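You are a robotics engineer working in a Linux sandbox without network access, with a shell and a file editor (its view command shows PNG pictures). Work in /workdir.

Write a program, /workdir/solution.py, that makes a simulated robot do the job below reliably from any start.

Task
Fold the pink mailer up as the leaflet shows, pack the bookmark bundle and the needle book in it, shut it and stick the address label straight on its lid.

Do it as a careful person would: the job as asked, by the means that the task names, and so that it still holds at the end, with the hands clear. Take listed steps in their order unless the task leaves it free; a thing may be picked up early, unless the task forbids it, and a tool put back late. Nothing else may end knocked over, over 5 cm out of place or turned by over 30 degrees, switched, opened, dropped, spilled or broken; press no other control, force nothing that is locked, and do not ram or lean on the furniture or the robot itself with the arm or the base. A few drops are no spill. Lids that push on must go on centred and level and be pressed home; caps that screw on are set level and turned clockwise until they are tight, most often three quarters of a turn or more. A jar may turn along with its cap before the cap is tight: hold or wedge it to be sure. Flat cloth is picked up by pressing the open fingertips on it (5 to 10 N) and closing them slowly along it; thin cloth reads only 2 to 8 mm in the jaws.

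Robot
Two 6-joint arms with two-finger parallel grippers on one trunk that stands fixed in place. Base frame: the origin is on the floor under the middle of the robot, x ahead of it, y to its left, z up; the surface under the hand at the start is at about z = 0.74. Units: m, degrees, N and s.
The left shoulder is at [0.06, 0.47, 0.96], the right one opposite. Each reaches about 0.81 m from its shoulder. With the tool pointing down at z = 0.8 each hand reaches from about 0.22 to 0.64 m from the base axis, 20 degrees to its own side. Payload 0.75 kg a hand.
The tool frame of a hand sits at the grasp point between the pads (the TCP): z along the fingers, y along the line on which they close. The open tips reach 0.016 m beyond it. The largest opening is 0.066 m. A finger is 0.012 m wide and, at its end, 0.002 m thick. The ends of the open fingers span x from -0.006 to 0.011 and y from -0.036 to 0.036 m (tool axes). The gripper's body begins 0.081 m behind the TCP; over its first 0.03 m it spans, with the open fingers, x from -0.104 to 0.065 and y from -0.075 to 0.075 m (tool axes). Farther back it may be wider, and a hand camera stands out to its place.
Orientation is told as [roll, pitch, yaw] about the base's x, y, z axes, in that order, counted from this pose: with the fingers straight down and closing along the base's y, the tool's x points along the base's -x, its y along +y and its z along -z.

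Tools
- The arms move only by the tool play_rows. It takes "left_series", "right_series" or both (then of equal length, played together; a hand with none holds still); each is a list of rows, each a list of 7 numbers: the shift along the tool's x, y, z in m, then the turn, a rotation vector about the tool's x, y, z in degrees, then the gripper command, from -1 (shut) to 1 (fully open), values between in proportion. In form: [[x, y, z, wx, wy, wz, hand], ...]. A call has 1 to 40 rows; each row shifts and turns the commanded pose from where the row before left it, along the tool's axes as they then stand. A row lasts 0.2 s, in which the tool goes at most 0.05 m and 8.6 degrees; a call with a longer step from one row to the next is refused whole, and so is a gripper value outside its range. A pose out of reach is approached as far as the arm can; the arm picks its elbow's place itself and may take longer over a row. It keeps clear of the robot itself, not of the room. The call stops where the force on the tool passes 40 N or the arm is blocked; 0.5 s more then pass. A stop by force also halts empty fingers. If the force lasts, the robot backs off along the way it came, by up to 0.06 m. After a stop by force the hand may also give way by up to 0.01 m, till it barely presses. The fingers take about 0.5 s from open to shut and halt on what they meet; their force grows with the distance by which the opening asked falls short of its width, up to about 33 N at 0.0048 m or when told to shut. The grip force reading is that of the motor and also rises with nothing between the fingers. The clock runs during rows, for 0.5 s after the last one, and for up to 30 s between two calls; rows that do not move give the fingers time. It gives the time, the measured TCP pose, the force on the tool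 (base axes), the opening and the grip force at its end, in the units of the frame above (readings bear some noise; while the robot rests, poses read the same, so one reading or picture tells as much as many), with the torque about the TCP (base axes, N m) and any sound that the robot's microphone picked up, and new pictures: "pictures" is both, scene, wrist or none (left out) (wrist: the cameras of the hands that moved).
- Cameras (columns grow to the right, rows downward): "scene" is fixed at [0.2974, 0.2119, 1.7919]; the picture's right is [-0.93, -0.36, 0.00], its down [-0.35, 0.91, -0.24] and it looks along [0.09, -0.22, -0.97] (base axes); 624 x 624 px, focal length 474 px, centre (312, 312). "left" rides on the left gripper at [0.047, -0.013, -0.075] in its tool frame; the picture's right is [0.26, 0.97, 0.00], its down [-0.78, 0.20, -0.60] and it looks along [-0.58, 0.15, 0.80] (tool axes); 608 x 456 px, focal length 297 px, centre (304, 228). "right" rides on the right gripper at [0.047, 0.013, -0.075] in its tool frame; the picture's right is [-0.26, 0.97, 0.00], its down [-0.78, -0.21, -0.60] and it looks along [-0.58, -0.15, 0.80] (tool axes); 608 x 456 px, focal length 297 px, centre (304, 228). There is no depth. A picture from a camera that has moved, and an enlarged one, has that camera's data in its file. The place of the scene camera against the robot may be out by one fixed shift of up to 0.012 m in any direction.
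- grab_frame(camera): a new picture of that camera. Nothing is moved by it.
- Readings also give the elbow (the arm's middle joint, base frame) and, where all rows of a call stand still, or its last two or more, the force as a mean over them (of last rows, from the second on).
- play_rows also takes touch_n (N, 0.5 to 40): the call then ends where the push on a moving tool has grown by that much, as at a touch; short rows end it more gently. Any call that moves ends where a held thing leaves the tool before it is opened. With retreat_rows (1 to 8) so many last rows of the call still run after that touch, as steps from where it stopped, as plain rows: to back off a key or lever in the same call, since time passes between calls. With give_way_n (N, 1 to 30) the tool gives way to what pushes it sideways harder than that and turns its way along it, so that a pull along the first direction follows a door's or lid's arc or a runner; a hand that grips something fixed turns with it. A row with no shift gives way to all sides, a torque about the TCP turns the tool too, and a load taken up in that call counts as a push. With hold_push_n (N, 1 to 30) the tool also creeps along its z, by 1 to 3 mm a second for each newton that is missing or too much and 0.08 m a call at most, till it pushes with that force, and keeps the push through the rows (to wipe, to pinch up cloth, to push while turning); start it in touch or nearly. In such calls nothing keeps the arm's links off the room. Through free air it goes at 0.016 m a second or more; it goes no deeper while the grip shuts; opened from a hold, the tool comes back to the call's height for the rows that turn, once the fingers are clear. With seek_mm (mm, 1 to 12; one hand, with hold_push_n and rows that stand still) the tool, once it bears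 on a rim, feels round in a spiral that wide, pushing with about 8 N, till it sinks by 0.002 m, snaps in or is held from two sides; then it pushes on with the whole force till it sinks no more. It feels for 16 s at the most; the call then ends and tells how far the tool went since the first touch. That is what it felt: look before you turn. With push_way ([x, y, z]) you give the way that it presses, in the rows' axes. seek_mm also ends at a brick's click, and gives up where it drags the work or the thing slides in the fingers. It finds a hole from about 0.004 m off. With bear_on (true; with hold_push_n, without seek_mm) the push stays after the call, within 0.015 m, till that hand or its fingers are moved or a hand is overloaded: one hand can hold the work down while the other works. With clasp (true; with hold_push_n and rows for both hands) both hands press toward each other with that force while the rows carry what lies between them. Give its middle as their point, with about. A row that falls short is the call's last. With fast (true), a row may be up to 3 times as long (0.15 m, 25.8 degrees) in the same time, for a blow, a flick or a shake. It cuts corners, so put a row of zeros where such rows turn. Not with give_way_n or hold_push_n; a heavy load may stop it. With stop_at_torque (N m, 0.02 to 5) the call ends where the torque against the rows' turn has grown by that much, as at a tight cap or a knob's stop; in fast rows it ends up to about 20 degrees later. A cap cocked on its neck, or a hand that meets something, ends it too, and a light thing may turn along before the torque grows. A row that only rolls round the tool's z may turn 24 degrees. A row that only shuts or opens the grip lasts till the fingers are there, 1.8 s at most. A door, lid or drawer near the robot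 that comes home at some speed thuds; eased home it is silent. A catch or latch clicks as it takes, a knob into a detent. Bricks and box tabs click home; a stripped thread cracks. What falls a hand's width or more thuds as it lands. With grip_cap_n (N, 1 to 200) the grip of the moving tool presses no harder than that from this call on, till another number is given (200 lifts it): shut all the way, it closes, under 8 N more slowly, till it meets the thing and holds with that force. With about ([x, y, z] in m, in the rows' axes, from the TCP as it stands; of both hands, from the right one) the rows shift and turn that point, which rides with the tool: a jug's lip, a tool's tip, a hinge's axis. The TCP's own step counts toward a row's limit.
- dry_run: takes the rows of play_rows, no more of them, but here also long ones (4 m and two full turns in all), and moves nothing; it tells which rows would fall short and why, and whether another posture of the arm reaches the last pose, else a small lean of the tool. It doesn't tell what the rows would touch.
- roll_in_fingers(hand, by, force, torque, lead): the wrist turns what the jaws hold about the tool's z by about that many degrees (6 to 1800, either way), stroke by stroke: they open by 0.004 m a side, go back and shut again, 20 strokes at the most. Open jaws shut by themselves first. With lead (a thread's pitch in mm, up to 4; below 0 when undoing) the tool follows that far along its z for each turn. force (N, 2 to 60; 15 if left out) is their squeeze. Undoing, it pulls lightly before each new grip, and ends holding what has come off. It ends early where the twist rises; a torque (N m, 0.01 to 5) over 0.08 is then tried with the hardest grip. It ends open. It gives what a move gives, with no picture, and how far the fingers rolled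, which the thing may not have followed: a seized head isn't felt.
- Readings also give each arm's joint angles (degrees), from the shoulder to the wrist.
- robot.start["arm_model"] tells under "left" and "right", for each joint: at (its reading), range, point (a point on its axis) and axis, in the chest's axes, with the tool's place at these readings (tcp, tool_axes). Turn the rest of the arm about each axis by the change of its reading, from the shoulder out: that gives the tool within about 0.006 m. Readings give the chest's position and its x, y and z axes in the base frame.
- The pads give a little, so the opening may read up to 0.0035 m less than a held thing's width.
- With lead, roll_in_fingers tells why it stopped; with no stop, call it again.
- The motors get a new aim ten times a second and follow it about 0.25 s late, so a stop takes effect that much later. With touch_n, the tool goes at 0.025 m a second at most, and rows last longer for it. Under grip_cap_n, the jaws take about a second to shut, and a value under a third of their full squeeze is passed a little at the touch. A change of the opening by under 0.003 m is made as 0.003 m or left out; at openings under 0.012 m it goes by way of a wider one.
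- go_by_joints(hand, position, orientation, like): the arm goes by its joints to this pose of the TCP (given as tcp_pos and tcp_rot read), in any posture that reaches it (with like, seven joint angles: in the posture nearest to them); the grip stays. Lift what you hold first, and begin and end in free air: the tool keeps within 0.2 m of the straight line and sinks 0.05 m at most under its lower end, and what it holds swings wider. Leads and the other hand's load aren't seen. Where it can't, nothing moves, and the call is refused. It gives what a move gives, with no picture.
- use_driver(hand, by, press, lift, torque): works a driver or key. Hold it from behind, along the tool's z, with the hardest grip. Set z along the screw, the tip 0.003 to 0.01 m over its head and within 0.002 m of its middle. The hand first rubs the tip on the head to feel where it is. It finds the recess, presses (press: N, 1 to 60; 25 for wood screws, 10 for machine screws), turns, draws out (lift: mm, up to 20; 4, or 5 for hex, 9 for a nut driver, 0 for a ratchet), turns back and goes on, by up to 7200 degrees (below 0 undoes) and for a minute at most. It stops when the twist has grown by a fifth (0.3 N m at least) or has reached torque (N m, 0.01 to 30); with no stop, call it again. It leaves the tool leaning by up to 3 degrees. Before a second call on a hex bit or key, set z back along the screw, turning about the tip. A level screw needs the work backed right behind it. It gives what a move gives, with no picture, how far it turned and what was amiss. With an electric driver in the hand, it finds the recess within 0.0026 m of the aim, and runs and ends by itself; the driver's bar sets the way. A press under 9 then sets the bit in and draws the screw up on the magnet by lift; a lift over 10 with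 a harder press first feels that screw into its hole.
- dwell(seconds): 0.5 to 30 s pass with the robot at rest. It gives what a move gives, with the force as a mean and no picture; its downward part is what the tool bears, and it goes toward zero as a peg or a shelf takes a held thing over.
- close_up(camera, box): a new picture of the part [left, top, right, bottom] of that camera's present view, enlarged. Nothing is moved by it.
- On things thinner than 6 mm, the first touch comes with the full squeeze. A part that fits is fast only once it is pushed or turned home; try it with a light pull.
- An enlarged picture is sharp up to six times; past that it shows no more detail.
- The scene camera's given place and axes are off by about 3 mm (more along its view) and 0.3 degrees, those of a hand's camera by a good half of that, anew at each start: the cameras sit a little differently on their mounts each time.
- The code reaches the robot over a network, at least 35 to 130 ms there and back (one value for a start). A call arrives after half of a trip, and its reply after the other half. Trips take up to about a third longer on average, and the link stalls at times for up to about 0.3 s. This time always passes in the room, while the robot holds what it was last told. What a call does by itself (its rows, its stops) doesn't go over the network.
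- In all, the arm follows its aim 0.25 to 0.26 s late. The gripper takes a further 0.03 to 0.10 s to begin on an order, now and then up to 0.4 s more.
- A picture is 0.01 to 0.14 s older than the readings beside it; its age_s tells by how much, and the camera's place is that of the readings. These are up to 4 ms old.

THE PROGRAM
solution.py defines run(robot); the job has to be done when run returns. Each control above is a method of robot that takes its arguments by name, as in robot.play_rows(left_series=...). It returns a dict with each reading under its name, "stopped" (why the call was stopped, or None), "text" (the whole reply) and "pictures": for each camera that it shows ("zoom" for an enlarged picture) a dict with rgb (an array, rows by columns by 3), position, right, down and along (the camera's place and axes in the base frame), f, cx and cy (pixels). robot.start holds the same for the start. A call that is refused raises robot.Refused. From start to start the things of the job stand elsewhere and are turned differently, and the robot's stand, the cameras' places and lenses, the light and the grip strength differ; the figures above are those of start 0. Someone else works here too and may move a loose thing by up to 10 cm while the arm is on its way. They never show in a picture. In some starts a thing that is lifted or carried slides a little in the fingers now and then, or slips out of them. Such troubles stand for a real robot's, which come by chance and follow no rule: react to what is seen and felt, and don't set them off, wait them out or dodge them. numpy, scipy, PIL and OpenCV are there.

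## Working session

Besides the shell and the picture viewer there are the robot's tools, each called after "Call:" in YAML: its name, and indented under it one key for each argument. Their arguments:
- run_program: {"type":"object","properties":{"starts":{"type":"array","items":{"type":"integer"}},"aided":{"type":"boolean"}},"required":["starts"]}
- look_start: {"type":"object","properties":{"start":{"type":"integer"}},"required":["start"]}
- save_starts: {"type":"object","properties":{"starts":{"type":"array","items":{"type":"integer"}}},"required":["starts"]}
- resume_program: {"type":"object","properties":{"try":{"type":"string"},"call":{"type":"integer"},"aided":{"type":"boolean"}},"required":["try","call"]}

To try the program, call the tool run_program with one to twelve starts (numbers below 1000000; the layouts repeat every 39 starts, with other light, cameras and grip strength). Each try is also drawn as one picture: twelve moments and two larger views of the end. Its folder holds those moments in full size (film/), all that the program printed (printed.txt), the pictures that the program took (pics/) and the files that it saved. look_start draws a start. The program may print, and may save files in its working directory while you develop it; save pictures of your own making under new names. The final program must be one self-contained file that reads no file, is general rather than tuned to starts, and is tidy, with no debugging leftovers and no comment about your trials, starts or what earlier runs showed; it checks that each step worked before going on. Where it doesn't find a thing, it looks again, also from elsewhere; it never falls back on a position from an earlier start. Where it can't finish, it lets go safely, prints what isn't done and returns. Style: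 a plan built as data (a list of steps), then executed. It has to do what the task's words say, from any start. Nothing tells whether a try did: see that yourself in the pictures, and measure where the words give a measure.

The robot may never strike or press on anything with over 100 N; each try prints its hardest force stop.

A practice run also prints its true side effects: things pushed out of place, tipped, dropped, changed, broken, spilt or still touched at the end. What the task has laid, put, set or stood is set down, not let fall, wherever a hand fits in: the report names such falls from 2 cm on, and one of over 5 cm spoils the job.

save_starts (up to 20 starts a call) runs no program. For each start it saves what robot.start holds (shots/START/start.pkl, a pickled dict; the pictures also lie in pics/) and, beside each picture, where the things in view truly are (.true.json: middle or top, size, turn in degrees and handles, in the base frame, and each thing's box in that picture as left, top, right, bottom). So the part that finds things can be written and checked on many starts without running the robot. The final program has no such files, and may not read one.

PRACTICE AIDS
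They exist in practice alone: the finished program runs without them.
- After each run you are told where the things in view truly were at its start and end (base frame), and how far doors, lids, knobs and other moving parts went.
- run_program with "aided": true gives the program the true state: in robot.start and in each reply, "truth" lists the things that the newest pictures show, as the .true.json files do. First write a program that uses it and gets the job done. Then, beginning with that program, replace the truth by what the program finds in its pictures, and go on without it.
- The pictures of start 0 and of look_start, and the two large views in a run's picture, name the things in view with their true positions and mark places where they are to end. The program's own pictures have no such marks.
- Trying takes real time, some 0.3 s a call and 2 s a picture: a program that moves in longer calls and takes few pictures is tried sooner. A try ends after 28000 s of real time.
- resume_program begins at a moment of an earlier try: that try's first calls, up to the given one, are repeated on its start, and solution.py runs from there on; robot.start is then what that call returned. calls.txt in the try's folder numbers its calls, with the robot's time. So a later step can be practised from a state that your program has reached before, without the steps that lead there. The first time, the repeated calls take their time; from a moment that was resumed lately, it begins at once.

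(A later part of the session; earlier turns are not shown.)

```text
truly, at the end (base frame, m): pink mailer middle [0.332, 0.03, 0.741], turned -82.0 degrees; address label middle [0.335, 0.011, 0.8], turned -81.0 degrees; label feeder middle [0.485, -0.397, 0.777], turned -112.0 degrees; white order tray middle [0.445, 0.336, 0.746], turned 143.0 degrees; pink mailer left wall top middle [0.321, 0.117, 0.8], turned to 92.8 degrees (shut 90.0, open 0.0); pink mailer left outer wall middle [0.32, 0.121, 0.771], turned to 89.5 degrees (shut 90.0, open 0.0); pink mailer left inner wall middle [0.321, 0.114, 0.772], turned to 86.5 degrees (shut 90.0, open 0.0); pink mailer left front ear middle [0.292, 0.113, 0.77], turned to 89.4 degrees (shut 90.0, open 0.0); pink mailer left lid wing middle [0.323, 0.107, 0.777], turned to 95.9 degrees (shut 90.0, open 0.0); pink mailer right wall top middle [0.344, -0.056, 0.8], turned to 92.6 degrees (shut 90.0, open 0.0); pink mailer right front ear middle [0.315, -0.06, 0.77], turned to 89.4 degrees (shut 90.0, open 0.0); pink mailer right outer wall middle [0.345, -0.06, 0.771], turned to 89.5 degrees (shut 90.0, open 0.0); pink mailer right inner wall middle [0.344, -0.053, 0.772], turned to 86.7 degrees (shut 90.0, open 0.0); pink mailer right lid wing middle [0.344, -0.047, 0.777], turned to 93.1 degrees (shut 90.0, open 0.0); pink mailer lid middle [0.333, 0.03, 0.798], turned to 91.5 degrees (shut 90.0, open 0.0); yellow t-shirt middle [0.6, -0.63, 0.78], its own corners (two of the hem, then the upper outer ends) [[0.587, -0.66, 0.751], [0.596, -0.602, 0.747], [0.571, -0.544, 0.746], [0.654, -0.68, 0.746]], the middle of its top edge [0.604, -0.587, 0.791], 17% lying open
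truly, parts that move: pink mailer right back ear turns from 90 (shut) to 0 (open) degrees: 0 at the start, -60.5 to 161.6 on the way, 89.5 at the end; pink mailer right outer wall turns from 90 (shut) to 0 (open) degrees: -0 at the start, -7.4 to 90.5 on the way, 89.5 at the end; pink mailer back wall turns from 90 (shut) to 0 (open) degrees: -0 at the start, -0.1 to 155.4 on the way, 91.2 at the end; pink mailer right wall top turns from 90 (shut) to 0 (open) degrees: -0 at the start, -0.3 to 98.3 on the way, 92.6 at the end; pink mailer right inner wall turns from 90 (shut) to 0 (open) degrees: -0 at the start, -0 to 115.3 on the way, 86.7 at the end; pink mailer right front ear turns from 90 (shut) to 0 (open) degrees: -0 at the start, -28.7 to 158.8 on the way, 89.4 at the end; pink mailer right lid wing turns from 90 (shut) to 0 (open) degrees: 0 at the start, 0 to 160 on the way, 93.1 at the end; pink mailer front wall turns from 90 (shut) to 0 (open) degrees: 0 at the start, 0 to 147.2 on the way, 89.3 at the end
Trouble: a hand was stopped.
Trouble: the left hand cannot reach [514.  34. 763.].
calls 928 sim 1304 real 1254

start 9: the program ran to its end; ended at 1286 s after 881 calls; force stops 0; side effects: none; picture: runs/087_start9/film.png
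truly, at the start (base frame, m): pink mailer middle [0.325, -0.047, 0.741], turned -73.0 degrees; bookmark bundle middle [0.53, 0.314, 0.753], turned -123.0 degrees; pink mailer inside top [0.328, -0.046, 0.743], turned -73.0 degrees; needle book middle [0.444, 0.375, 0.753], turned -129.0 degrees; address label middle [0.373, -0.362, 0.815], turned -91.0 degrees; pink mailer left inner wall middle [0.27, 0.13, 0.741], turned to -0.0 degrees (shut 90.0, open 0.0); pink mailer left wall top middle [0.279, 0.1, 0.741], turned to -0.0 degrees (shut 90.0, open 0.0); pink mailer left back ear middle [0.368, 0.081, 0.741], turned to 0.0 degrees (shut 90.0, open 0.0); pink mailer left outer wall middle [0.289, 0.068, 0.741], turned to -0.0 degrees (shut 90.0, open 0.0); pink mailer right outer wall middle [0.36, -0.162, 0.741], turned to -0.0 degrees (shut 90.0, open 0.0); pink mailer left lid wing middle [0.448, 0.097, 0.741], turned to 0.0 degrees (shut 90.0, open 0.0); pink mailer right front ear middle [0.281, -0.176, 0.741], turned to -0.0 degrees (shut 90.0, open 0.0); pink mailer right wall top middle [0.37, -0.194, 0.741], turned to -0.0 degrees (shut 90.0, open 0.0); pink mailer front wall middle [0.248, -0.071, 0.741], turned to -0.0 degrees (shut 90.0, open 0.0); pink mailer right back ear middle [0.433, -0.129, 0.741], turned to 0.0 degrees (shut 90.0, open 0.0); pink mailer left front ear middle [0.216, 0.035, 0.741], turned to -0.0 degrees (shut 90.0, open 0.0)
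truly, at the end (base frame, m): pink mailer middle [0.339, 0.043, 0.741], turned -79.0 degrees; address label middle [0.345, 0.022, 0.8], turned -78.0 degrees; label feeder middle [0.419, -0.364, 0.777], turned -91.0 degrees; white order tray middle [0.485, 0.346, 0.746], turned -125.0 degrees; pink mailer left wall top middle [0.322, 0.129, 0.8], turned to 92.6 degrees (shut 90.0, open 0.0); pink mailer left outer wall middle [0.321, 0.132, 0.771], turned to 89.5 degrees (shut 90.0, open 0.0); pink mailer left inner wall middle [0.323, 0.125, 0.772], turned to 86.7 degrees (shut 90.0, open 0.0); pink mailer left lid wing middle [0.325, 0.12, 0.777], turned to 92.5 degrees (shut 90.0, open 0.0); pink mailer left front ear middle [0.293, 0.123, 0.77], turned to 89.4 degrees (shut 90.0, open 0.0); pink mailer lid middle [0.339, 0.043, 0.798], turned to 91.5 degrees (shut 90.0, open 0.0); pink mailer right wall top middle [0.356, -0.044, 0.801], turned to 89.3 degrees (shut 90.0, open 0.0); pink mailer right front ear middle [0.327, -0.049, 0.77], turned to 89.4 degrees (shut 90.0, open 0.0); pink mailer back wall middle [0.389, 0.052, 0.771], turned to 91.2 degrees (shut 90.0, open 0.0); pink mailer right outer wall middle [0.357, -0.047, 0.771], turned to 89.5 degrees (shut 90.0, open 0.0); pink mailer right inner wall middle [0.355, -0.04, 0.772], turned to 90.0 degrees (shut 90.0, open 0.0); pink mailer tuck flap middle [0.291, 0.033, 0.77], turned to 88.1 degrees (shut 90.0, open 0.0)
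truly, parts that move: pink mailer left inner wall turns from 90 (shut) to 0 (open) degrees: -0 at the start, -0 to 116.7 on the way, 86.7 at the end; pink mailer left wall top turns from 90 (shut) to 0 (open) degrees: -0 at the start, -0.6 to 97.6 on the way, 92.6 at the end; pink mailer left back ear turns from 90 (shut) to 0 (open) degrees: 0 at the start, -59.4 to 153.3 on the way, 89.5 at the end; pink mailer left outer wall turns from 90 (shut) to 0 (open) degrees: -0 at the start, -4.1 to 90.5 on the way, 89.5 at the end; pink mailer right outer wall turns from 90 (shut) to 0 (open) degrees: -0 at the start, -5.3 to 90.6 on the way, 89.5 at the end; pink mailer left lid wing turns from 90 (shut) to 0 (open) degrees: 0 at the start, -1.6 to 159.9 on the way, 92.5 at the end; pink mailer right front ear turns from 90 (shut) to 0 (open) degrees: -0 at the start, -28 to 156.4 on the way, 89.4 at the end; pink mailer right wall top turns from 90 (shut) to 0 (open) degrees: -0 at the start, -0.3 to 98.4 on the way, 89.3 at the end
calls 881 sim 1286 real 1227

start 13: the program ran to its end; ended at 1239 s after 825 calls; force stops 0; side effects: none; picture: runs/087_start13/film.png
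truly, at the start (base frame, m): pink mailer middle [0.332, -0.012, 0.741], turned -103.0 degrees; bookmark bundle middle [0.454, 0.358, 0.753], turned 95.0 degrees; pink mailer inside top [0.336, -0.013, 0.743], turned -103.0 degrees; needle book middle [0.559, 0.365, 0.753], turned 89.0 degrees; address label middle [0.378, -0.301, 0.815], turned -90.0 degrees; white order tray middle [0.509, 0.362, 0.746], turned 93.0 degrees; pink mailer left inner wall middle [0.373, 0.169, 0.741], turned to -0.0 degrees (shut 90.0, open 0.0); pink mailer left wall top middle [0.366, 0.138, 0.741], turned to -0.0 degrees (shut 90.0, open 0.0); pink mailer left outer wall middle [0.359, 0.106, 0.741], turned to -0.0 degrees (shut 90.0, open 0.0); pink mailer left back ear middle [0.434, 0.077, 0.741], turned to 0.0 degrees (shut 90.0, open 0.0); pink mailer right front ear middle [0.23, -0.101, 0.741], turned to -0.0 degrees (shut 90.0, open 0.0); pink mailer front wall middle [0.253, 0.006, 0.741], turned to 0.0 degrees (shut 90.0, open 0.0); pink mailer right outer wall middle [0.305, -0.129, 0.741], turned to -0.0 degrees (shut 90.0, open 0.0); pink mailer left front ear middle [0.279, 0.113, 0.741], turned to -0.0 degrees (shut 90.0, open 0.0); pink mailer right wall top middle [0.297, -0.161, 0.741], turned to -0.0 degrees (shut 90.0, open 0.0); pink mailer left lid wing middle [0.511, 0.05, 0.741], turned to 0.0 degrees (shut 90.0, open 0.0)
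truly, at the end (base frame, m): pink mailer middle [0.346, 0.044, 0.741], turned -77.0 degrees; address label middle [0.35, 0.023, 0.8], turned -78.0 degrees; label feeder middle [0.426, -0.301, 0.777], turned -90.0 degrees; white order tray middle [0.509, 0.362, 0.746], turned 93.0 degrees; pink mailer left wall top middle [0.327, 0.129, 0.8], turned to 93.0 degrees (shut 90.0, open 0.0); pink mailer left outer wall middle [0.326, 0.132, 0.771], turned to 89.5 degrees (shut 90.0, open 0.0); yellow t-shirt middle [0.55, -0.529, 0.78], its own corners (two of the hem, then the upper outer ends) [[0.537, -0.56, 0.751], [0.547, -0.502, 0.747], [0.521, -0.444, 0.746], [0.604, -0.58, 0.746]], the middle of its top edge [0.554, -0.487, 0.791], 17% lying open; pink mailer left inner wall middle [0.328, 0.125, 0.771], turned to 86.3 degrees (shut 90.0, open 0.0); pink mailer left front ear middle [0.298, 0.123, 0.77], turned to 89.4 degrees (shut 90.0, open 0.0); pink mailer left lid wing middle [0.33, 0.119, 0.777], turned to 95.4 degrees (shut 90.0, open 0.0); pink mailer lid middle [0.346, 0.044, 0.798], turned to 91.5 degrees (shut 90.0, open 0.0); pink mailer back wall middle [0.396, 0.055, 0.771], turned to 91.2 degrees (shut 90.0, open 0.0); pink mailer right wall top middle [0.365, -0.042, 0.8], turned to 92.5 degrees (shut 90.0, open 0.0); pink mailer tuck flap middle [0.298, 0.033, 0.77], turned to 88.1 degrees (shut 90.0, open 0.0); pink mailer front wall middle [0.295, 0.032, 0.771], turned to 89.3 degrees (shut 90.0, open 0.0); pink mailer right outer wall middle [0.366, -0.045, 0.771], turned to 89.5 degrees (shut 90.0, open 0.0)
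truly, parts that move: pink mailer left inner wall turns from 90 (shut) to 0 (open) degrees: -0 at the start, -0 to 118.8 on the way, 86.3 at the end; pink mailer left wall top turns from 90 (shut) to 0 (open) degrees: -0 at the start, -0.7 to 95.2 on the way, 93 at the end; pink mailer left outer wall turns from 90 (shut) to 0 (open) degrees: -0 at the start, -4.6 to 91 on the way, 89.5 at the end; pink mailer left back ear turns from 90 (shut) to 0 (open) degrees: 0 at the start, -52.8 to 165.3 on the way, 89.5 at the end; pink mailer right front ear turns from 90 (shut) to 0 (open) degrees: -0 at the start, -27.9 to 160.1 on the way, 89.4 at the end; pink mailer front wall turns from 90 (shut) to 0 (open) degrees: 0 at the start, 0 to 146.9 on the way, 89.3 at the end; pink mailer right outer wall turns from 90 (shut) to 0 (open) degrees: -0 at the start, -5.6 to 90.5 on the way, 89.5 at the end; pink mailer left front ear turns from 90 (shut) to 0 (open) degrees: -0 at the start, -29.8 to 158.9 on the way, 89.4 at the end
calls 825 sim 1239 real 1213

start 18: the program ran to its end; ended at 1197 s after 842 calls; force stops 0; side effects: none; picture: runs/087_start18/film.png
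truly, at the start (base frame, m): pink mailer middle [0.384, -0.012, 0.741], turned -114.0 degrees; bookmark bundle middle [0.578, 0.332, 0.753], turned -114.0 degrees; pink mailer inside top [0.388, -0.013, 0.743], turned -114.0 degrees; needle book middle [0.484, 0.378, 0.753], turned -120.0 degrees; address label middle [0.388, -0.38, 0.815], turned -71.0 degrees; pink mailer left inner wall middle [0.459, 0.158, 0.741], turned to -0.0 degrees (shut 90.0, open 0.0); pink mailer left wall top middle [0.446, 0.129, 0.741], turned to -0.0 degrees (shut 90.0, open 0.0); pink mailer left front ear middle [0.356, 0.121, 0.741], turned to -0.0 degrees (shut 90.0, open 0.0); pink mailer left outer wall middle [0.433, 0.098, 0.741], turned to -0.0 degrees (shut 90.0, open 0.0); white order tray middle [0.529, 0.356, 0.746], turned -116.0 degrees; pink mailer right front ear middle [0.267, -0.08, 0.741], turned to -0.0 degrees (shut 90.0, open 0.0); pink mailer right outer wall middle [0.335, -0.122, 0.741], turned to -0.0 degrees (shut 90.0, open 0.0); pink mailer right wall top middle [0.322, -0.152, 0.741], turned to -0.0 degrees (shut 90.0, open 0.0); pink mailer right inner wall middle [0.309, -0.181, 0.741], turned to -0.0 degrees (shut 90.0, open 0.0); pink mailer left back ear middle [0.501, 0.057, 0.741], turned to 0.0 degrees (shut 90.0, open 0.0); pink mailer front wall middle [0.31, 0.021, 0.741], turned to 0.0 degrees (shut 90.0, open 0.0)
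truly, at the end (base frame, m): pink mailer middle [0.362, 0.047, 0.741], turned -79.0 degrees; address label middle [0.366, 0.026, 0.8], turned -77.0 degrees; label feeder middle [0.429, -0.365, 0.777], turned -72.0 degrees; white order tray middle [0.529, 0.356, 0.746], turned -116.0 degrees; pink mailer left wall top middle [0.345, 0.133, 0.8], turned to 92.9 degrees (shut 90.0, open 0.0); pink mailer left outer wall middle [0.345, 0.136, 0.771], turned to 89.5 degrees (shut 90.0, open 0.0); pink mailer left inner wall middle [0.346, 0.129, 0.771], turned to 86.4 degrees (shut 90.0, open 0.0); pink mailer left front ear middle [0.316, 0.127, 0.77], turned to 89.4 degrees (shut 90.0, open 0.0); pink mailer left lid wing middle [0.348, 0.124, 0.777], turned to 94.2 degrees (shut 90.0, open 0.0); pink mailer lid middle [0.363, 0.047, 0.798], turned to 91.5 degrees (shut 90.0, open 0.0); pink mailer back wall middle [0.412, 0.057, 0.771], turned to 91.2 degrees (shut 90.0, open 0.0); pink mailer right wall top middle [0.379, -0.039, 0.8], turned to 93.5 degrees (shut 90.0, open 0.0); pink mailer right front ear middle [0.351, -0.045, 0.77], turned to 89.4 degrees (shut 90.0, open 0.0); pink mailer tuck flap middle [0.314, 0.037, 0.77], turned to 88.1 degrees (shut 90.0, open 0.0); pink mailer front wall middle [0.311, 0.037, 0.771], turned to 89.3 degrees (shut 90.0, open 0.0); pink mailer right outer wall middle [0.38, -0.042, 0.771], turned to 89.5 degrees (shut 90.0, open 0.0)
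truly, parts that move: pink mailer left inner wall turns from 90 (shut) to 0 (open) degrees: -0 at the start, -0 to 117.3 on the way, 86.4 at the end; pink mailer left wall top turns from 90 (shut) to 0 (open) degrees: -0 at the start, -0.8 to 95.7 on the way, 92.9 at the end; pink mailer left front ear turns from 90 (shut) to 0 (open) degrees: -0 at the start, -31.6 to 160.7 on the way, 89.4 at the end; pink mailer left outer wall turns from 90 (shut) to 0 (open) degrees: -0 at the start, -5.3 to 90.9 on the way, 89.5 at the end; pink mailer right front ear turns from 90 (shut) to 0 (open) degrees: -0 at the start, -29.7 to 154.9 on the way, 89.4 at the end; pink mailer right outer wall turns from 90 (shut) to 0 (open) degrees: -0 at the start, -7.2 to 90.5 on the way, 89.5 at the end; pink mailer right wall top turns from 90 (shut) to 0 (open) degrees: -0 at the start, -0.5 to 98.5 on the way, 93.5 at the end; pink mailer right inner wall turns from 90 (shut) to 0 (open) degrees: -0 at the start, -0 to 114 on the way, 85.8 at the end
calls 842 sim 1197 real 1161

start 19: the program ran to its end; ended at 191 s after 168 calls; force stops 0; side effects: none; picture: runs/087_start19/film.png
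truly, at the start (base frame, m): pink mailer middle [0.271, 0.055, 0.741], turned -99.0 degrees; bookmark bundle middle [0.353, 0.44, 0.753], turned -6.0 degrees; pink mailer inside top [0.275, 0.054, 0.743], turned -99.0 degrees; needle book middle [0.338, 0.336, 0.753], turned -12.0 degrees; address label middle [0.337, -0.35, 0.815], turned -98.0 degrees; pink mailer right outer wall middle [0.252, -0.064, 0.741], turned to -0.0 degrees (shut 90.0, open 0.0); white order tray middle [0.345, 0.385, 0.746], turned -8.0 degrees; pink mailer right back ear middle [0.332, -0.067, 0.741], turned to 0.0 degrees (shut 90.0, open 0.0); pink mailer back wall middle [0.351, 0.042, 0.741], turned to -0.0 degrees (shut 90.0, open 0.0); pink mailer right wall top middle [0.246, -0.097, 0.741], turned to -0.0 degrees (shut 90.0, open 0.0); pink mailer right front ear middle [0.175, -0.041, 0.741], turned to -0.0 degrees (shut 90.0, open 0.0); pink mailer front wall middle [0.192, 0.068, 0.741], turned to 0.0 degrees (shut 90.0, open 0.0); pink mailer right inner wall middle [0.241, -0.128, 0.741], turned to -0.0 degrees (shut 90.0, open 0.0); pink mailer right lid wing middle [0.413, -0.071, 0.741], turned to 0.0 degrees (shut 90.0, open 0.0); pink mailer lid middle [0.43, 0.029, 0.741], turned to -0.0 degrees (shut 90.0, open 0.0); pink mailer left back ear middle [0.368, 0.15, 0.741], turned to 0.0 degrees (shut 90.0, open 0.0)
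truly, at the end (base frame, m): pink mailer middle [0.196, 0.022, 0.742], turned -92.0 degrees; bookmark bundle middle [0.353, 0.44, 0.753], turned -6.0 degrees; pink mailer inside top [0.2, 0.022, 0.743], turned -92.0 degrees; needle book middle [0.338, 0.336, 0.753], turned -12.0 degrees; address label middle [0.337, -0.35, 0.815], turned -98.0 degrees; pink mailer left lid wing middle [0.352, 0.117, 0.782], turned to 9.0 degrees (shut 90.0, open 0.0); pink mailer back wall middle [0.276, 0.019, 0.752], turned to 19.8 degrees (shut 90.0, open 0.0); pink mailer left back ear middle [0.278, 0.129, 0.751], turned to 0.2 degrees (shut 90.0, open 0.0); pink mailer right outer wall middle [0.192, -0.098, 0.742], turned to 0.4 degrees (shut 90.0, open 0.0); pink mailer right back ear middle [0.27, -0.091, 0.751], turned to 0.4 degrees (shut 90.0, open 0.0); pink mailer front wall middle [0.116, 0.025, 0.742], turned to 0.2 degrees (shut 90.0, open 0.0); pink mailer right wall top middle [0.191, -0.131, 0.742], turned to 0.0 degrees (shut 90.0, open 0.0); pink mailer right front ear middle [0.113, -0.085, 0.742], turned to 0.7 degrees (shut 90.0, open 0.0); pink mailer lid middle [0.35, 0.017, 0.779], turned to 0.8 degrees (shut 90.0, open 0.0); pink mailer left outer wall middle [0.2, 0.142, 0.742], turned to -0.0 degrees (shut 90.0, open 0.0); pink mailer right lid wing middle [0.347, -0.084, 0.779], turned to 0.1 degrees (shut 90.0, open 0.0)
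truly, parts that move: pink mailer right outer wall turns from 90 (shut) to 0 (open) degrees: -0 at the start, -0 to 0.7 on the way, 0.4 at the end; pink mailer right back ear turns from 90 (shut) to 0 (open) degrees: 0 at the start, 0 to 0.4 on the way, 0.4 at the end; pink mailer back wall turns from 90 (shut) to 0 (open) degrees: -0 at the start, -0 to 48.5 on the way, 19.8 at the end; pink mailer right wall top turns from 90 (shut) to 0 (open) degrees: -0 at the start, -0 to -0 on the way, 0 at the end; pink mailer right front ear turns from 90 (shut) to 0 (open) degrees: -0 at the start, -0 to 0.7 on the way, 0.7 at the end; pink mailer front wall turns from 90 (shut) to 0 (open) degrees: 0 at the start, 0 to 0.8 on the way, 0.2 at the end; pink mailer right inner wall turns from 90 (shut) to 0 (open) degrees: -0 at the start, -0 to -0 on the way, -0 at the end; pink mailer right lid wing turns from 90 (shut) to 0 (open) degrees: 0 at the start, 0 to 0.1 on the way, 0.1 at the end
Trouble: the mailer has moved.
FAILED 1 raise the back wall
calls 168 sim 191 real 184

start 20: the program ran to its end; ended at 1210 s after 851 calls; force stops 0; side effects: none; picture: runs/087_start20/film.png
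truly, at the start (base frame, m): pink mailer middle [0.366, 0.015, 0.741], turned -72.0 degrees; bookmark bundle middle [0.486, 0.392, 0.753], turned -174.0 degrees; pink mailer inside top [0.369, 0.016, 0.743], turned -72.0 degrees; needle book middle [0.479, 0.496, 0.753], turned 180.0 degrees; address label middle [0.368, -0.289, 0.815], turned -74.0 degrees; pink mailer right front ear middle [0.323, -0.114, 0.741], turned to -0.0 degrees (shut 90.0, open 0.0); pink mailer right outer wall middle [0.402, -0.1, 0.741], turned to -0.0 degrees (shut 90.0, open 0.0); pink mailer front wall middle [0.289, -0.01, 0.741], turned to 0.0 degrees (shut 90.0, open 0.0); pink mailer right wall top middle [0.412, -0.131, 0.741], turned to -0.0 degrees (shut 90.0, open 0.0); pink mailer left inner wall middle [0.309, 0.191, 0.741], turned to -0.0 degrees (shut 90.0, open 0.0); pink mailer right inner wall middle [0.422, -0.162, 0.741], turned to -0.0 degrees (shut 90.0, open 0.0); pink mailer right back ear middle [0.475, -0.066, 0.741], turned to 0.0 degrees (shut 90.0, open 0.0); pink mailer left wall top middle [0.319, 0.161, 0.741], turned to -0.0 degrees (shut 90.0, open 0.0); pink mailer back wall middle [0.443, 0.04, 0.741], turned to -0.0 degrees (shut 90.0, open 0.0); pink mailer left back ear middle [0.408, 0.144, 0.741], turned to 0.0 degrees (shut 90.0, open 0.0); pink mailer left outer wall middle [0.329, 0.13, 0.741], turned to -0.0 degrees (shut 90.0, open 0.0)
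truly, at the end (base frame, m): address label middle [0.364, 0.018, 0.8], turned -76.0 degrees; label feeder middle [0.414, -0.275, 0.777], turned -73.0 degrees; white order tray middle [0.482, 0.447, 0.746], turned -176.0 degrees; pink mailer left wall top middle [0.337, 0.126, 0.8], turned to 93.0 degrees (shut 90.0, open 0.0); pink mailer left outer wall middle [0.336, 0.129, 0.771], turned to 89.5 degrees (shut 90.0, open 0.0); pink mailer left inner wall middle [0.338, 0.122, 0.771], turned to 86.3 degrees (shut 90.0, open 0.0); pink mailer left lid wing middle [0.34, 0.118, 0.777], turned to 90.5 degrees (shut 90.0, open 0.0); yellow t-shirt middle [0.6, -0.53, 0.78], its own corners (two of the hem, then the upper outer ends) [[0.587, -0.56, 0.751], [0.596, -0.502, 0.747], [0.571, -0.444, 0.746], [0.654, -0.58, 0.746]], the middle of its top edge [0.604, -0.487, 0.791], 17% lying open; pink mailer right wall top middle [0.376, -0.045, 0.8], turned to 93.3 degrees (shut 90.0, open 0.0); pink mailer right front ear middle [0.347, -0.051, 0.77], turned to 89.4 degrees (shut 90.0, open 0.0); pink mailer right outer wall middle [0.376, -0.048, 0.771], turned to 89.5 degrees (shut 90.0, open 0.0); pink mailer lid middle [0.357, 0.041, 0.798], turned to 91.5 degrees (shut 90.0, open 0.0); pink mailer right inner wall middle [0.375, -0.041, 0.771], turned to 85.9 degrees (shut 90.0, open 0.0); pink mailer back wall middle [0.406, 0.052, 0.771], turned to 91.2 degrees (shut 90.0, open 0.0); pink mailer right lid wing middle [0.375, -0.035, 0.777], turned to 95.0 degrees (shut 90.0, open 0.0); pink mailer tuck flap middle [0.309, 0.03, 0.77], turned to 88.1 degrees (shut 90.0, open 0.0)
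truly, parts that move: pink mailer right front ear turns from 90 (shut) to 0 (open) degrees: -0 at the start, -27.9 to 161 on the way, 89.4 at the end; pink mailer right outer wall turns from 90 (shut) to 0 (open) degrees: -0 at the start, -6.7 to 90.6 on the way, 89.5 at the end; pink mailer front wall turns from 90 (shut) to 0 (open) degrees: 0 at the start, 0 to 146.9 on the way, 89.3 at the end; pink mailer right wall top turns from 90 (shut) to 0 (open) degrees: -0 at the start, -0.3 to 98.2 on the way, 93.3 at the end; pink mailer left inner wall turns from 90 (shut) to 0 (open) degrees: -0 at the start, -0 to 118.9 on the way, 86.3 at the end; pink mailer right inner wall turns from 90 (shut) to 0 (open) degrees: -0 at the start, -0 to 118.8 on the way, 85.9 at the end; pink mailer right back ear turns from 90 (shut) to 0 (open) degrees: 0 at the start, -54 to 164 on the way, 89.5 at the end; pink mailer left wall top turns from 90 (shut) to 0 (open) degrees: -0 at the start, -0.7 to 95.7 on the way, 93 at the end
calls 851 sim 1210 real 1219

start 22: the program ran to its end; ended at 1264 s after 885 calls; force stops 1, the hardest at 40 N; side effects: none; picture: runs/087_start22/film.png
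truly, at the start (base frame, m): pink mailer middle [0.256, 0.065, 0.741], turned -74.0 degrees; bookmark bundle middle [0.362, 0.523, 0.753], turned -13.0 degrees; pink mailer inside top [0.26, 0.066, 0.743], turned -74.0 degrees; needle book middle [0.334, 0.422, 0.753], turned -19.0 degrees; address label middle [0.336, -0.269, 0.815], turned -75.0 degrees; pink mailer back wall middle [0.334, 0.087, 0.741], turned to -0.0 degrees (shut 90.0, open 0.0); pink mailer right outer wall middle [0.289, -0.051, 0.741], turned to -0.0 degrees (shut 90.0, open 0.0); pink mailer right back ear middle [0.363, -0.019, 0.741], turned to 0.0 degrees (shut 90.0, open 0.0); pink mailer front wall middle [0.179, 0.043, 0.741], turned to 0.0 degrees (shut 90.0, open 0.0); pink mailer right wall top middle [0.298, -0.083, 0.741], turned to -0.0 degrees (shut 90.0, open 0.0); pink mailer right front ear middle [0.21, -0.063, 0.741], turned to -0.0 degrees (shut 90.0, open 0.0); pink mailer lid middle [0.411, 0.109, 0.741], turned to -0.0 degrees (shut 90.0, open 0.0); pink mailer left back ear middle [0.303, 0.192, 0.741], turned to 0.0 degrees (shut 90.0, open 0.0); pink mailer left outer wall middle [0.223, 0.181, 0.741], turned to -0.0 degrees (shut 90.0, open 0.0); pink mailer right lid wing middle [0.439, 0.012, 0.741], turned to 0.0 degrees (shut 90.0, open 0.0); pink mailer right inner wall middle [0.307, -0.113, 0.741], turned to -0.0 degrees (shut 90.0, open 0.0)
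truly, at the end (base frame, m): address label middle [0.325, 0.017, 0.8], turned -87.0 degrees; white order tray middle [0.347, 0.47, 0.746], turned -15.0 degrees; label feeder middle [0.382, -0.256, 0.777], turned -75.0 degrees; yellow t-shirt middle [0.5, -0.529, 0.78], its own corners (two of the hem, then the upper outer ends) [[0.487, -0.56, 0.751], [0.497, -0.502, 0.747], [0.471, -0.444, 0.746], [0.554, -0.58, 0.746]], the middle of its top edge [0.504, -0.487, 0.791], 17% lying open; pink mailer left wall top middle [0.321, 0.123, 0.8], turned to 93.1 degrees (shut 90.0, open 0.0); pink mailer left outer wall middle [0.321, 0.127, 0.771], turned to 89.5 degrees (shut 90.0, open 0.0); pink mailer left inner wall middle [0.321, 0.12, 0.771], turned to 86.2 degrees (shut 90.0, open 0.0); pink mailer left lid wing middle [0.323, 0.114, 0.777], turned to 93.4 degrees (shut 90.0, open 0.0); cream sewing basket middle [0.602, -0.522, 0.767], turned -90.0 degrees; pink mailer right wall top middle [0.327, -0.052, 0.8], turned to 93.7 degrees (shut 90.0, open 0.0); pink mailer right outer wall middle [0.327, -0.055, 0.771], turned to 89.5 degrees (shut 90.0, open 0.0); pink mailer right front ear middle [0.298, -0.053, 0.77], turned to 89.4 degrees (shut 90.0, open 0.0); pink mailer right inner wall middle [0.327, -0.048, 0.771], turned to 85.6 degrees (shut 90.0, open 0.0); pink mailer lid middle [0.324, 0.036, 0.798], turned to 91.5 degrees (shut 90.0, open 0.0); pink mailer front wall middle [0.272, 0.034, 0.771], turned to 89.3 degrees (shut 90.0, open 0.0); pink mailer tuck flap middle [0.275, 0.034, 0.77], turned to 88.1 degrees (shut 90.0, open 0.0)
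truly, parts that move: pink mailer back wall turns from 90 (shut) to 0 (open) degrees: -0 at the start, -0.1 to 155.9 on the way, 91.2 at the end; pink mailer right outer wall turns from 90 (shut) to 0 (open) degrees: -0 at the start, -8.7 to 90.6 on the way, 89.5 at the end; pink mailer right back ear turns from 90 (shut) to 0 (open) degrees: 0 at the start, -63.3 to 160.9 on the way, 89.5 at the end; pink mailer front wall turns from 90 (shut) to 0 (open) degrees: 0 at the start, 0 to 150.2 on the way, 89.3 at the end; pink mailer right wall top turns from 90 (shut) to 0 (open) degrees: -0 at the start, -1.5 to 98.4 on the way, 93.7 at the end; pink mailer right front ear turns from 90 (shut) to 0 (open) degrees: -0 at the start, -42 to 158.6 on the way, 89.4 at the end; pink mailer lid turns from 90 (shut) to 0 (open) degrees: -0 at the start, -61.1 to 91.5 on the way, 91.5 at the end; pink mailer left back ear turns from 90 (shut) to 0 (open) degrees: 0 at the start, -63.3 to 161.3 on the way, 89.5 at the end
Trouble: the mailer has moved.
Trouble: a hand was stopped.
While drawing back: the right hand cannot reach [362. -54. 811.].
calls 885 sim 1264 real 1263

start 23: the program ran to its end; ended at 933 s after 657 calls; force stops 2, the hardest at 40 N; side effects: order box flap is still touched; order box right dust is still touched; picture: runs/087_start23/film.png
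truly, at the start (base frame, m): pink mailer middle [0.277, -0.027, 0.741], turned -113.0 degrees; bookmark bundle middle [0.473, 0.371, 0.753], turned -16.0 degrees; pink mailer inside top [0.28, -0.029, 0.743], turned -113.0 degrees; needle book middle [0.441, 0.271, 0.753], turned -22.0 degrees; address label middle [0.319, -0.408, 0.815], turned -83.0 degrees; pink mailer back wall middle [0.352, -0.059, 0.741], turned to -0.0 degrees (shut 90.0, open 0.0); pink mailer right back ear middle [0.307, -0.16, 0.741], turned to 0.0 degrees (shut 90.0, open 0.0); pink mailer lid middle [0.425, -0.09, 0.741], turned to -0.0 degrees (shut 90.0, open 0.0); pink mailer right lid wing middle [0.385, -0.183, 0.741], turned to 0.0 degrees (shut 90.0, open 0.0); pink mailer right outer wall middle [0.23, -0.138, 0.741], turned to -0.0 degrees (shut 90.0, open 0.0); pink mailer right wall top middle [0.217, -0.169, 0.741], turned to -0.0 degrees (shut 90.0, open 0.0); pink mailer left back ear middle [0.393, 0.043, 0.741], turned to 0.0 degrees (shut 90.0, open 0.0); pink mailer front wall middle [0.202, 0.004, 0.741], turned to 0.0 degrees (shut 90.0, open 0.0); pink mailer right inner wall middle [0.205, -0.198, 0.741], turned to -0.0 degrees (shut 90.0, open 0.0); pink mailer left lid wing middle [0.464, 0.003, 0.741], turned to 0.0 degrees (shut 90.0, open 0.0); pink mailer tuck flap middle [0.494, -0.119, 0.741], turned to -0.0 degrees (shut 90.0, open 0.0)
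truly, at the end (base frame, m): pink mailer middle [0.297, -0.343, 0.816], turned 117.0 degrees; bookmark bundle middle [0.473, 0.371, 0.753], turned -16.0 degrees; pink mailer inside top [0.294, -0.345, 0.815], turned 117.0 degrees; needle book middle [0.441, 0.271, 0.753], turned -22.0 degrees; address label middle [0.321, -0.407, 0.809], turned -83.0 degrees; pink mailer left wall top middle [0.307, -0.423, 0.885], turned to 91.6 degrees (shut 90.0, open 0.0); pink mailer left inner wall middle [0.32, -0.418, 0.859], turned to 87.7 degrees (shut 90.0, open 0.0); pink mailer left outer wall middle [0.323, -0.424, 0.86], turned to 89.5 degrees (shut 90.0, open 0.0); pink mailer left lid wing middle [0.234, -0.473, 0.89], turned to 0.7 degrees (shut 90.0, open 0.0); pink mailer front wall middle [0.321, -0.32, 0.864], turned to 89.8 degrees (shut 90.0, open 0.0); pink mailer lid middle [0.19, -0.385, 0.87], turned to -30.6 degrees (shut 90.0, open 0.0); pink mailer back wall middle [0.244, -0.369, 0.818], turned to 90.2 degrees (shut 90.0, open 0.0); pink mailer tuck flap middle [0.129, -0.407, 0.909], turned to 0.2 degrees (shut 90.0, open 0.0); pink mailer right wall top middle [0.229, -0.269, 0.85], turned to 79.6 degrees (shut 90.0, open 0.0); label feeder middle [0.367, -0.402, 0.777], turned -83.0 degrees; pink mailer right inner wall middle [0.245, -0.271, 0.826], turned to 99.6 degrees (shut 90.0, open 0.0)
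truly, parts that move: pink mailer back wall turns from 90 (shut) to 0 (open) degrees: -0 at the start, -0.1 to 155.7 on the way, 90.2 at the end; pink mailer right back ear turns from 90 (shut) to 0 (open) degrees: 0 at the start, -61.2 to 164.9 on the way, 89.5 at the end; pink mailer lid turns from 90 (shut) to 0 (open) degrees: -0 at the start, -61.3 to 5.9 on the way, -30.6 at the end; pink mailer right lid wing turns from 90 (shut) to 0 (open) degrees: 0 at the start, 0 to 29.9 on the way, 12.6 at the end; pink mailer right outer wall turns from 90 (shut) to 0 (open) degrees: -0 at the start, -8.4 to 90.6 on the way, 89.6 at the end; pink mailer right wall top turns from 90 (shut) to 0 (open) degrees: -0 at the start, -0.5 to 98.4 on the way, 79.6 at the end; pink mailer left back ear turns from 90 (shut) to 0 (open) degrees: 0 at the start, -61.2 to 152 on the way, 89.4 at the end; pink mailer front wall turns from 90 (shut) to 0 (open) degrees: 0 at the start, 0 to 149.2 on the way, 89.8 at the end
Trouble: a hand was stopped.
Trouble: a hand was stopped.
Trouble: the mailer is not to be seen.
Trouble: the mailer is not to be seen.
Trouble: the mailer is not to be seen.
Trouble: the mailer is not to be seen.
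Trouble: the mailer is not to be seen.
Trouble: the mailer is not to be seen.
Trouble: the mailer is not to be seen.
Trouble: the mailer is not to be seen.
FAILED 13 bend the tuck flap
calls 657 sim 933 real 975
```

```bash
cd /workdir; ls; wc -l src/*; ls runs | tail -15
```

```text
build.py
dev
final.py
fk.sh
last.sh
mk.sh
pics
runs
shots
solution.py
src
start0
tmp
   91 src/a_geom.py
  142 src/b_arms.py
   35 src/c_mailer.py
  100 src/d_room.py
  181 src/e_vision.py
   98 src/ee_find.py
  100 src/f_hold.py
  229 src/g_fold.py
  152 src/h_pack.py
   31 src/i_plan.py
 1159 total
082_start46
083_start46
084_start46
085_start46
086_start46
087_start13
087_start18
087_start19
087_start20
087_start22
087_start23
087_start4
087_start6
087_start8
087_start9
```

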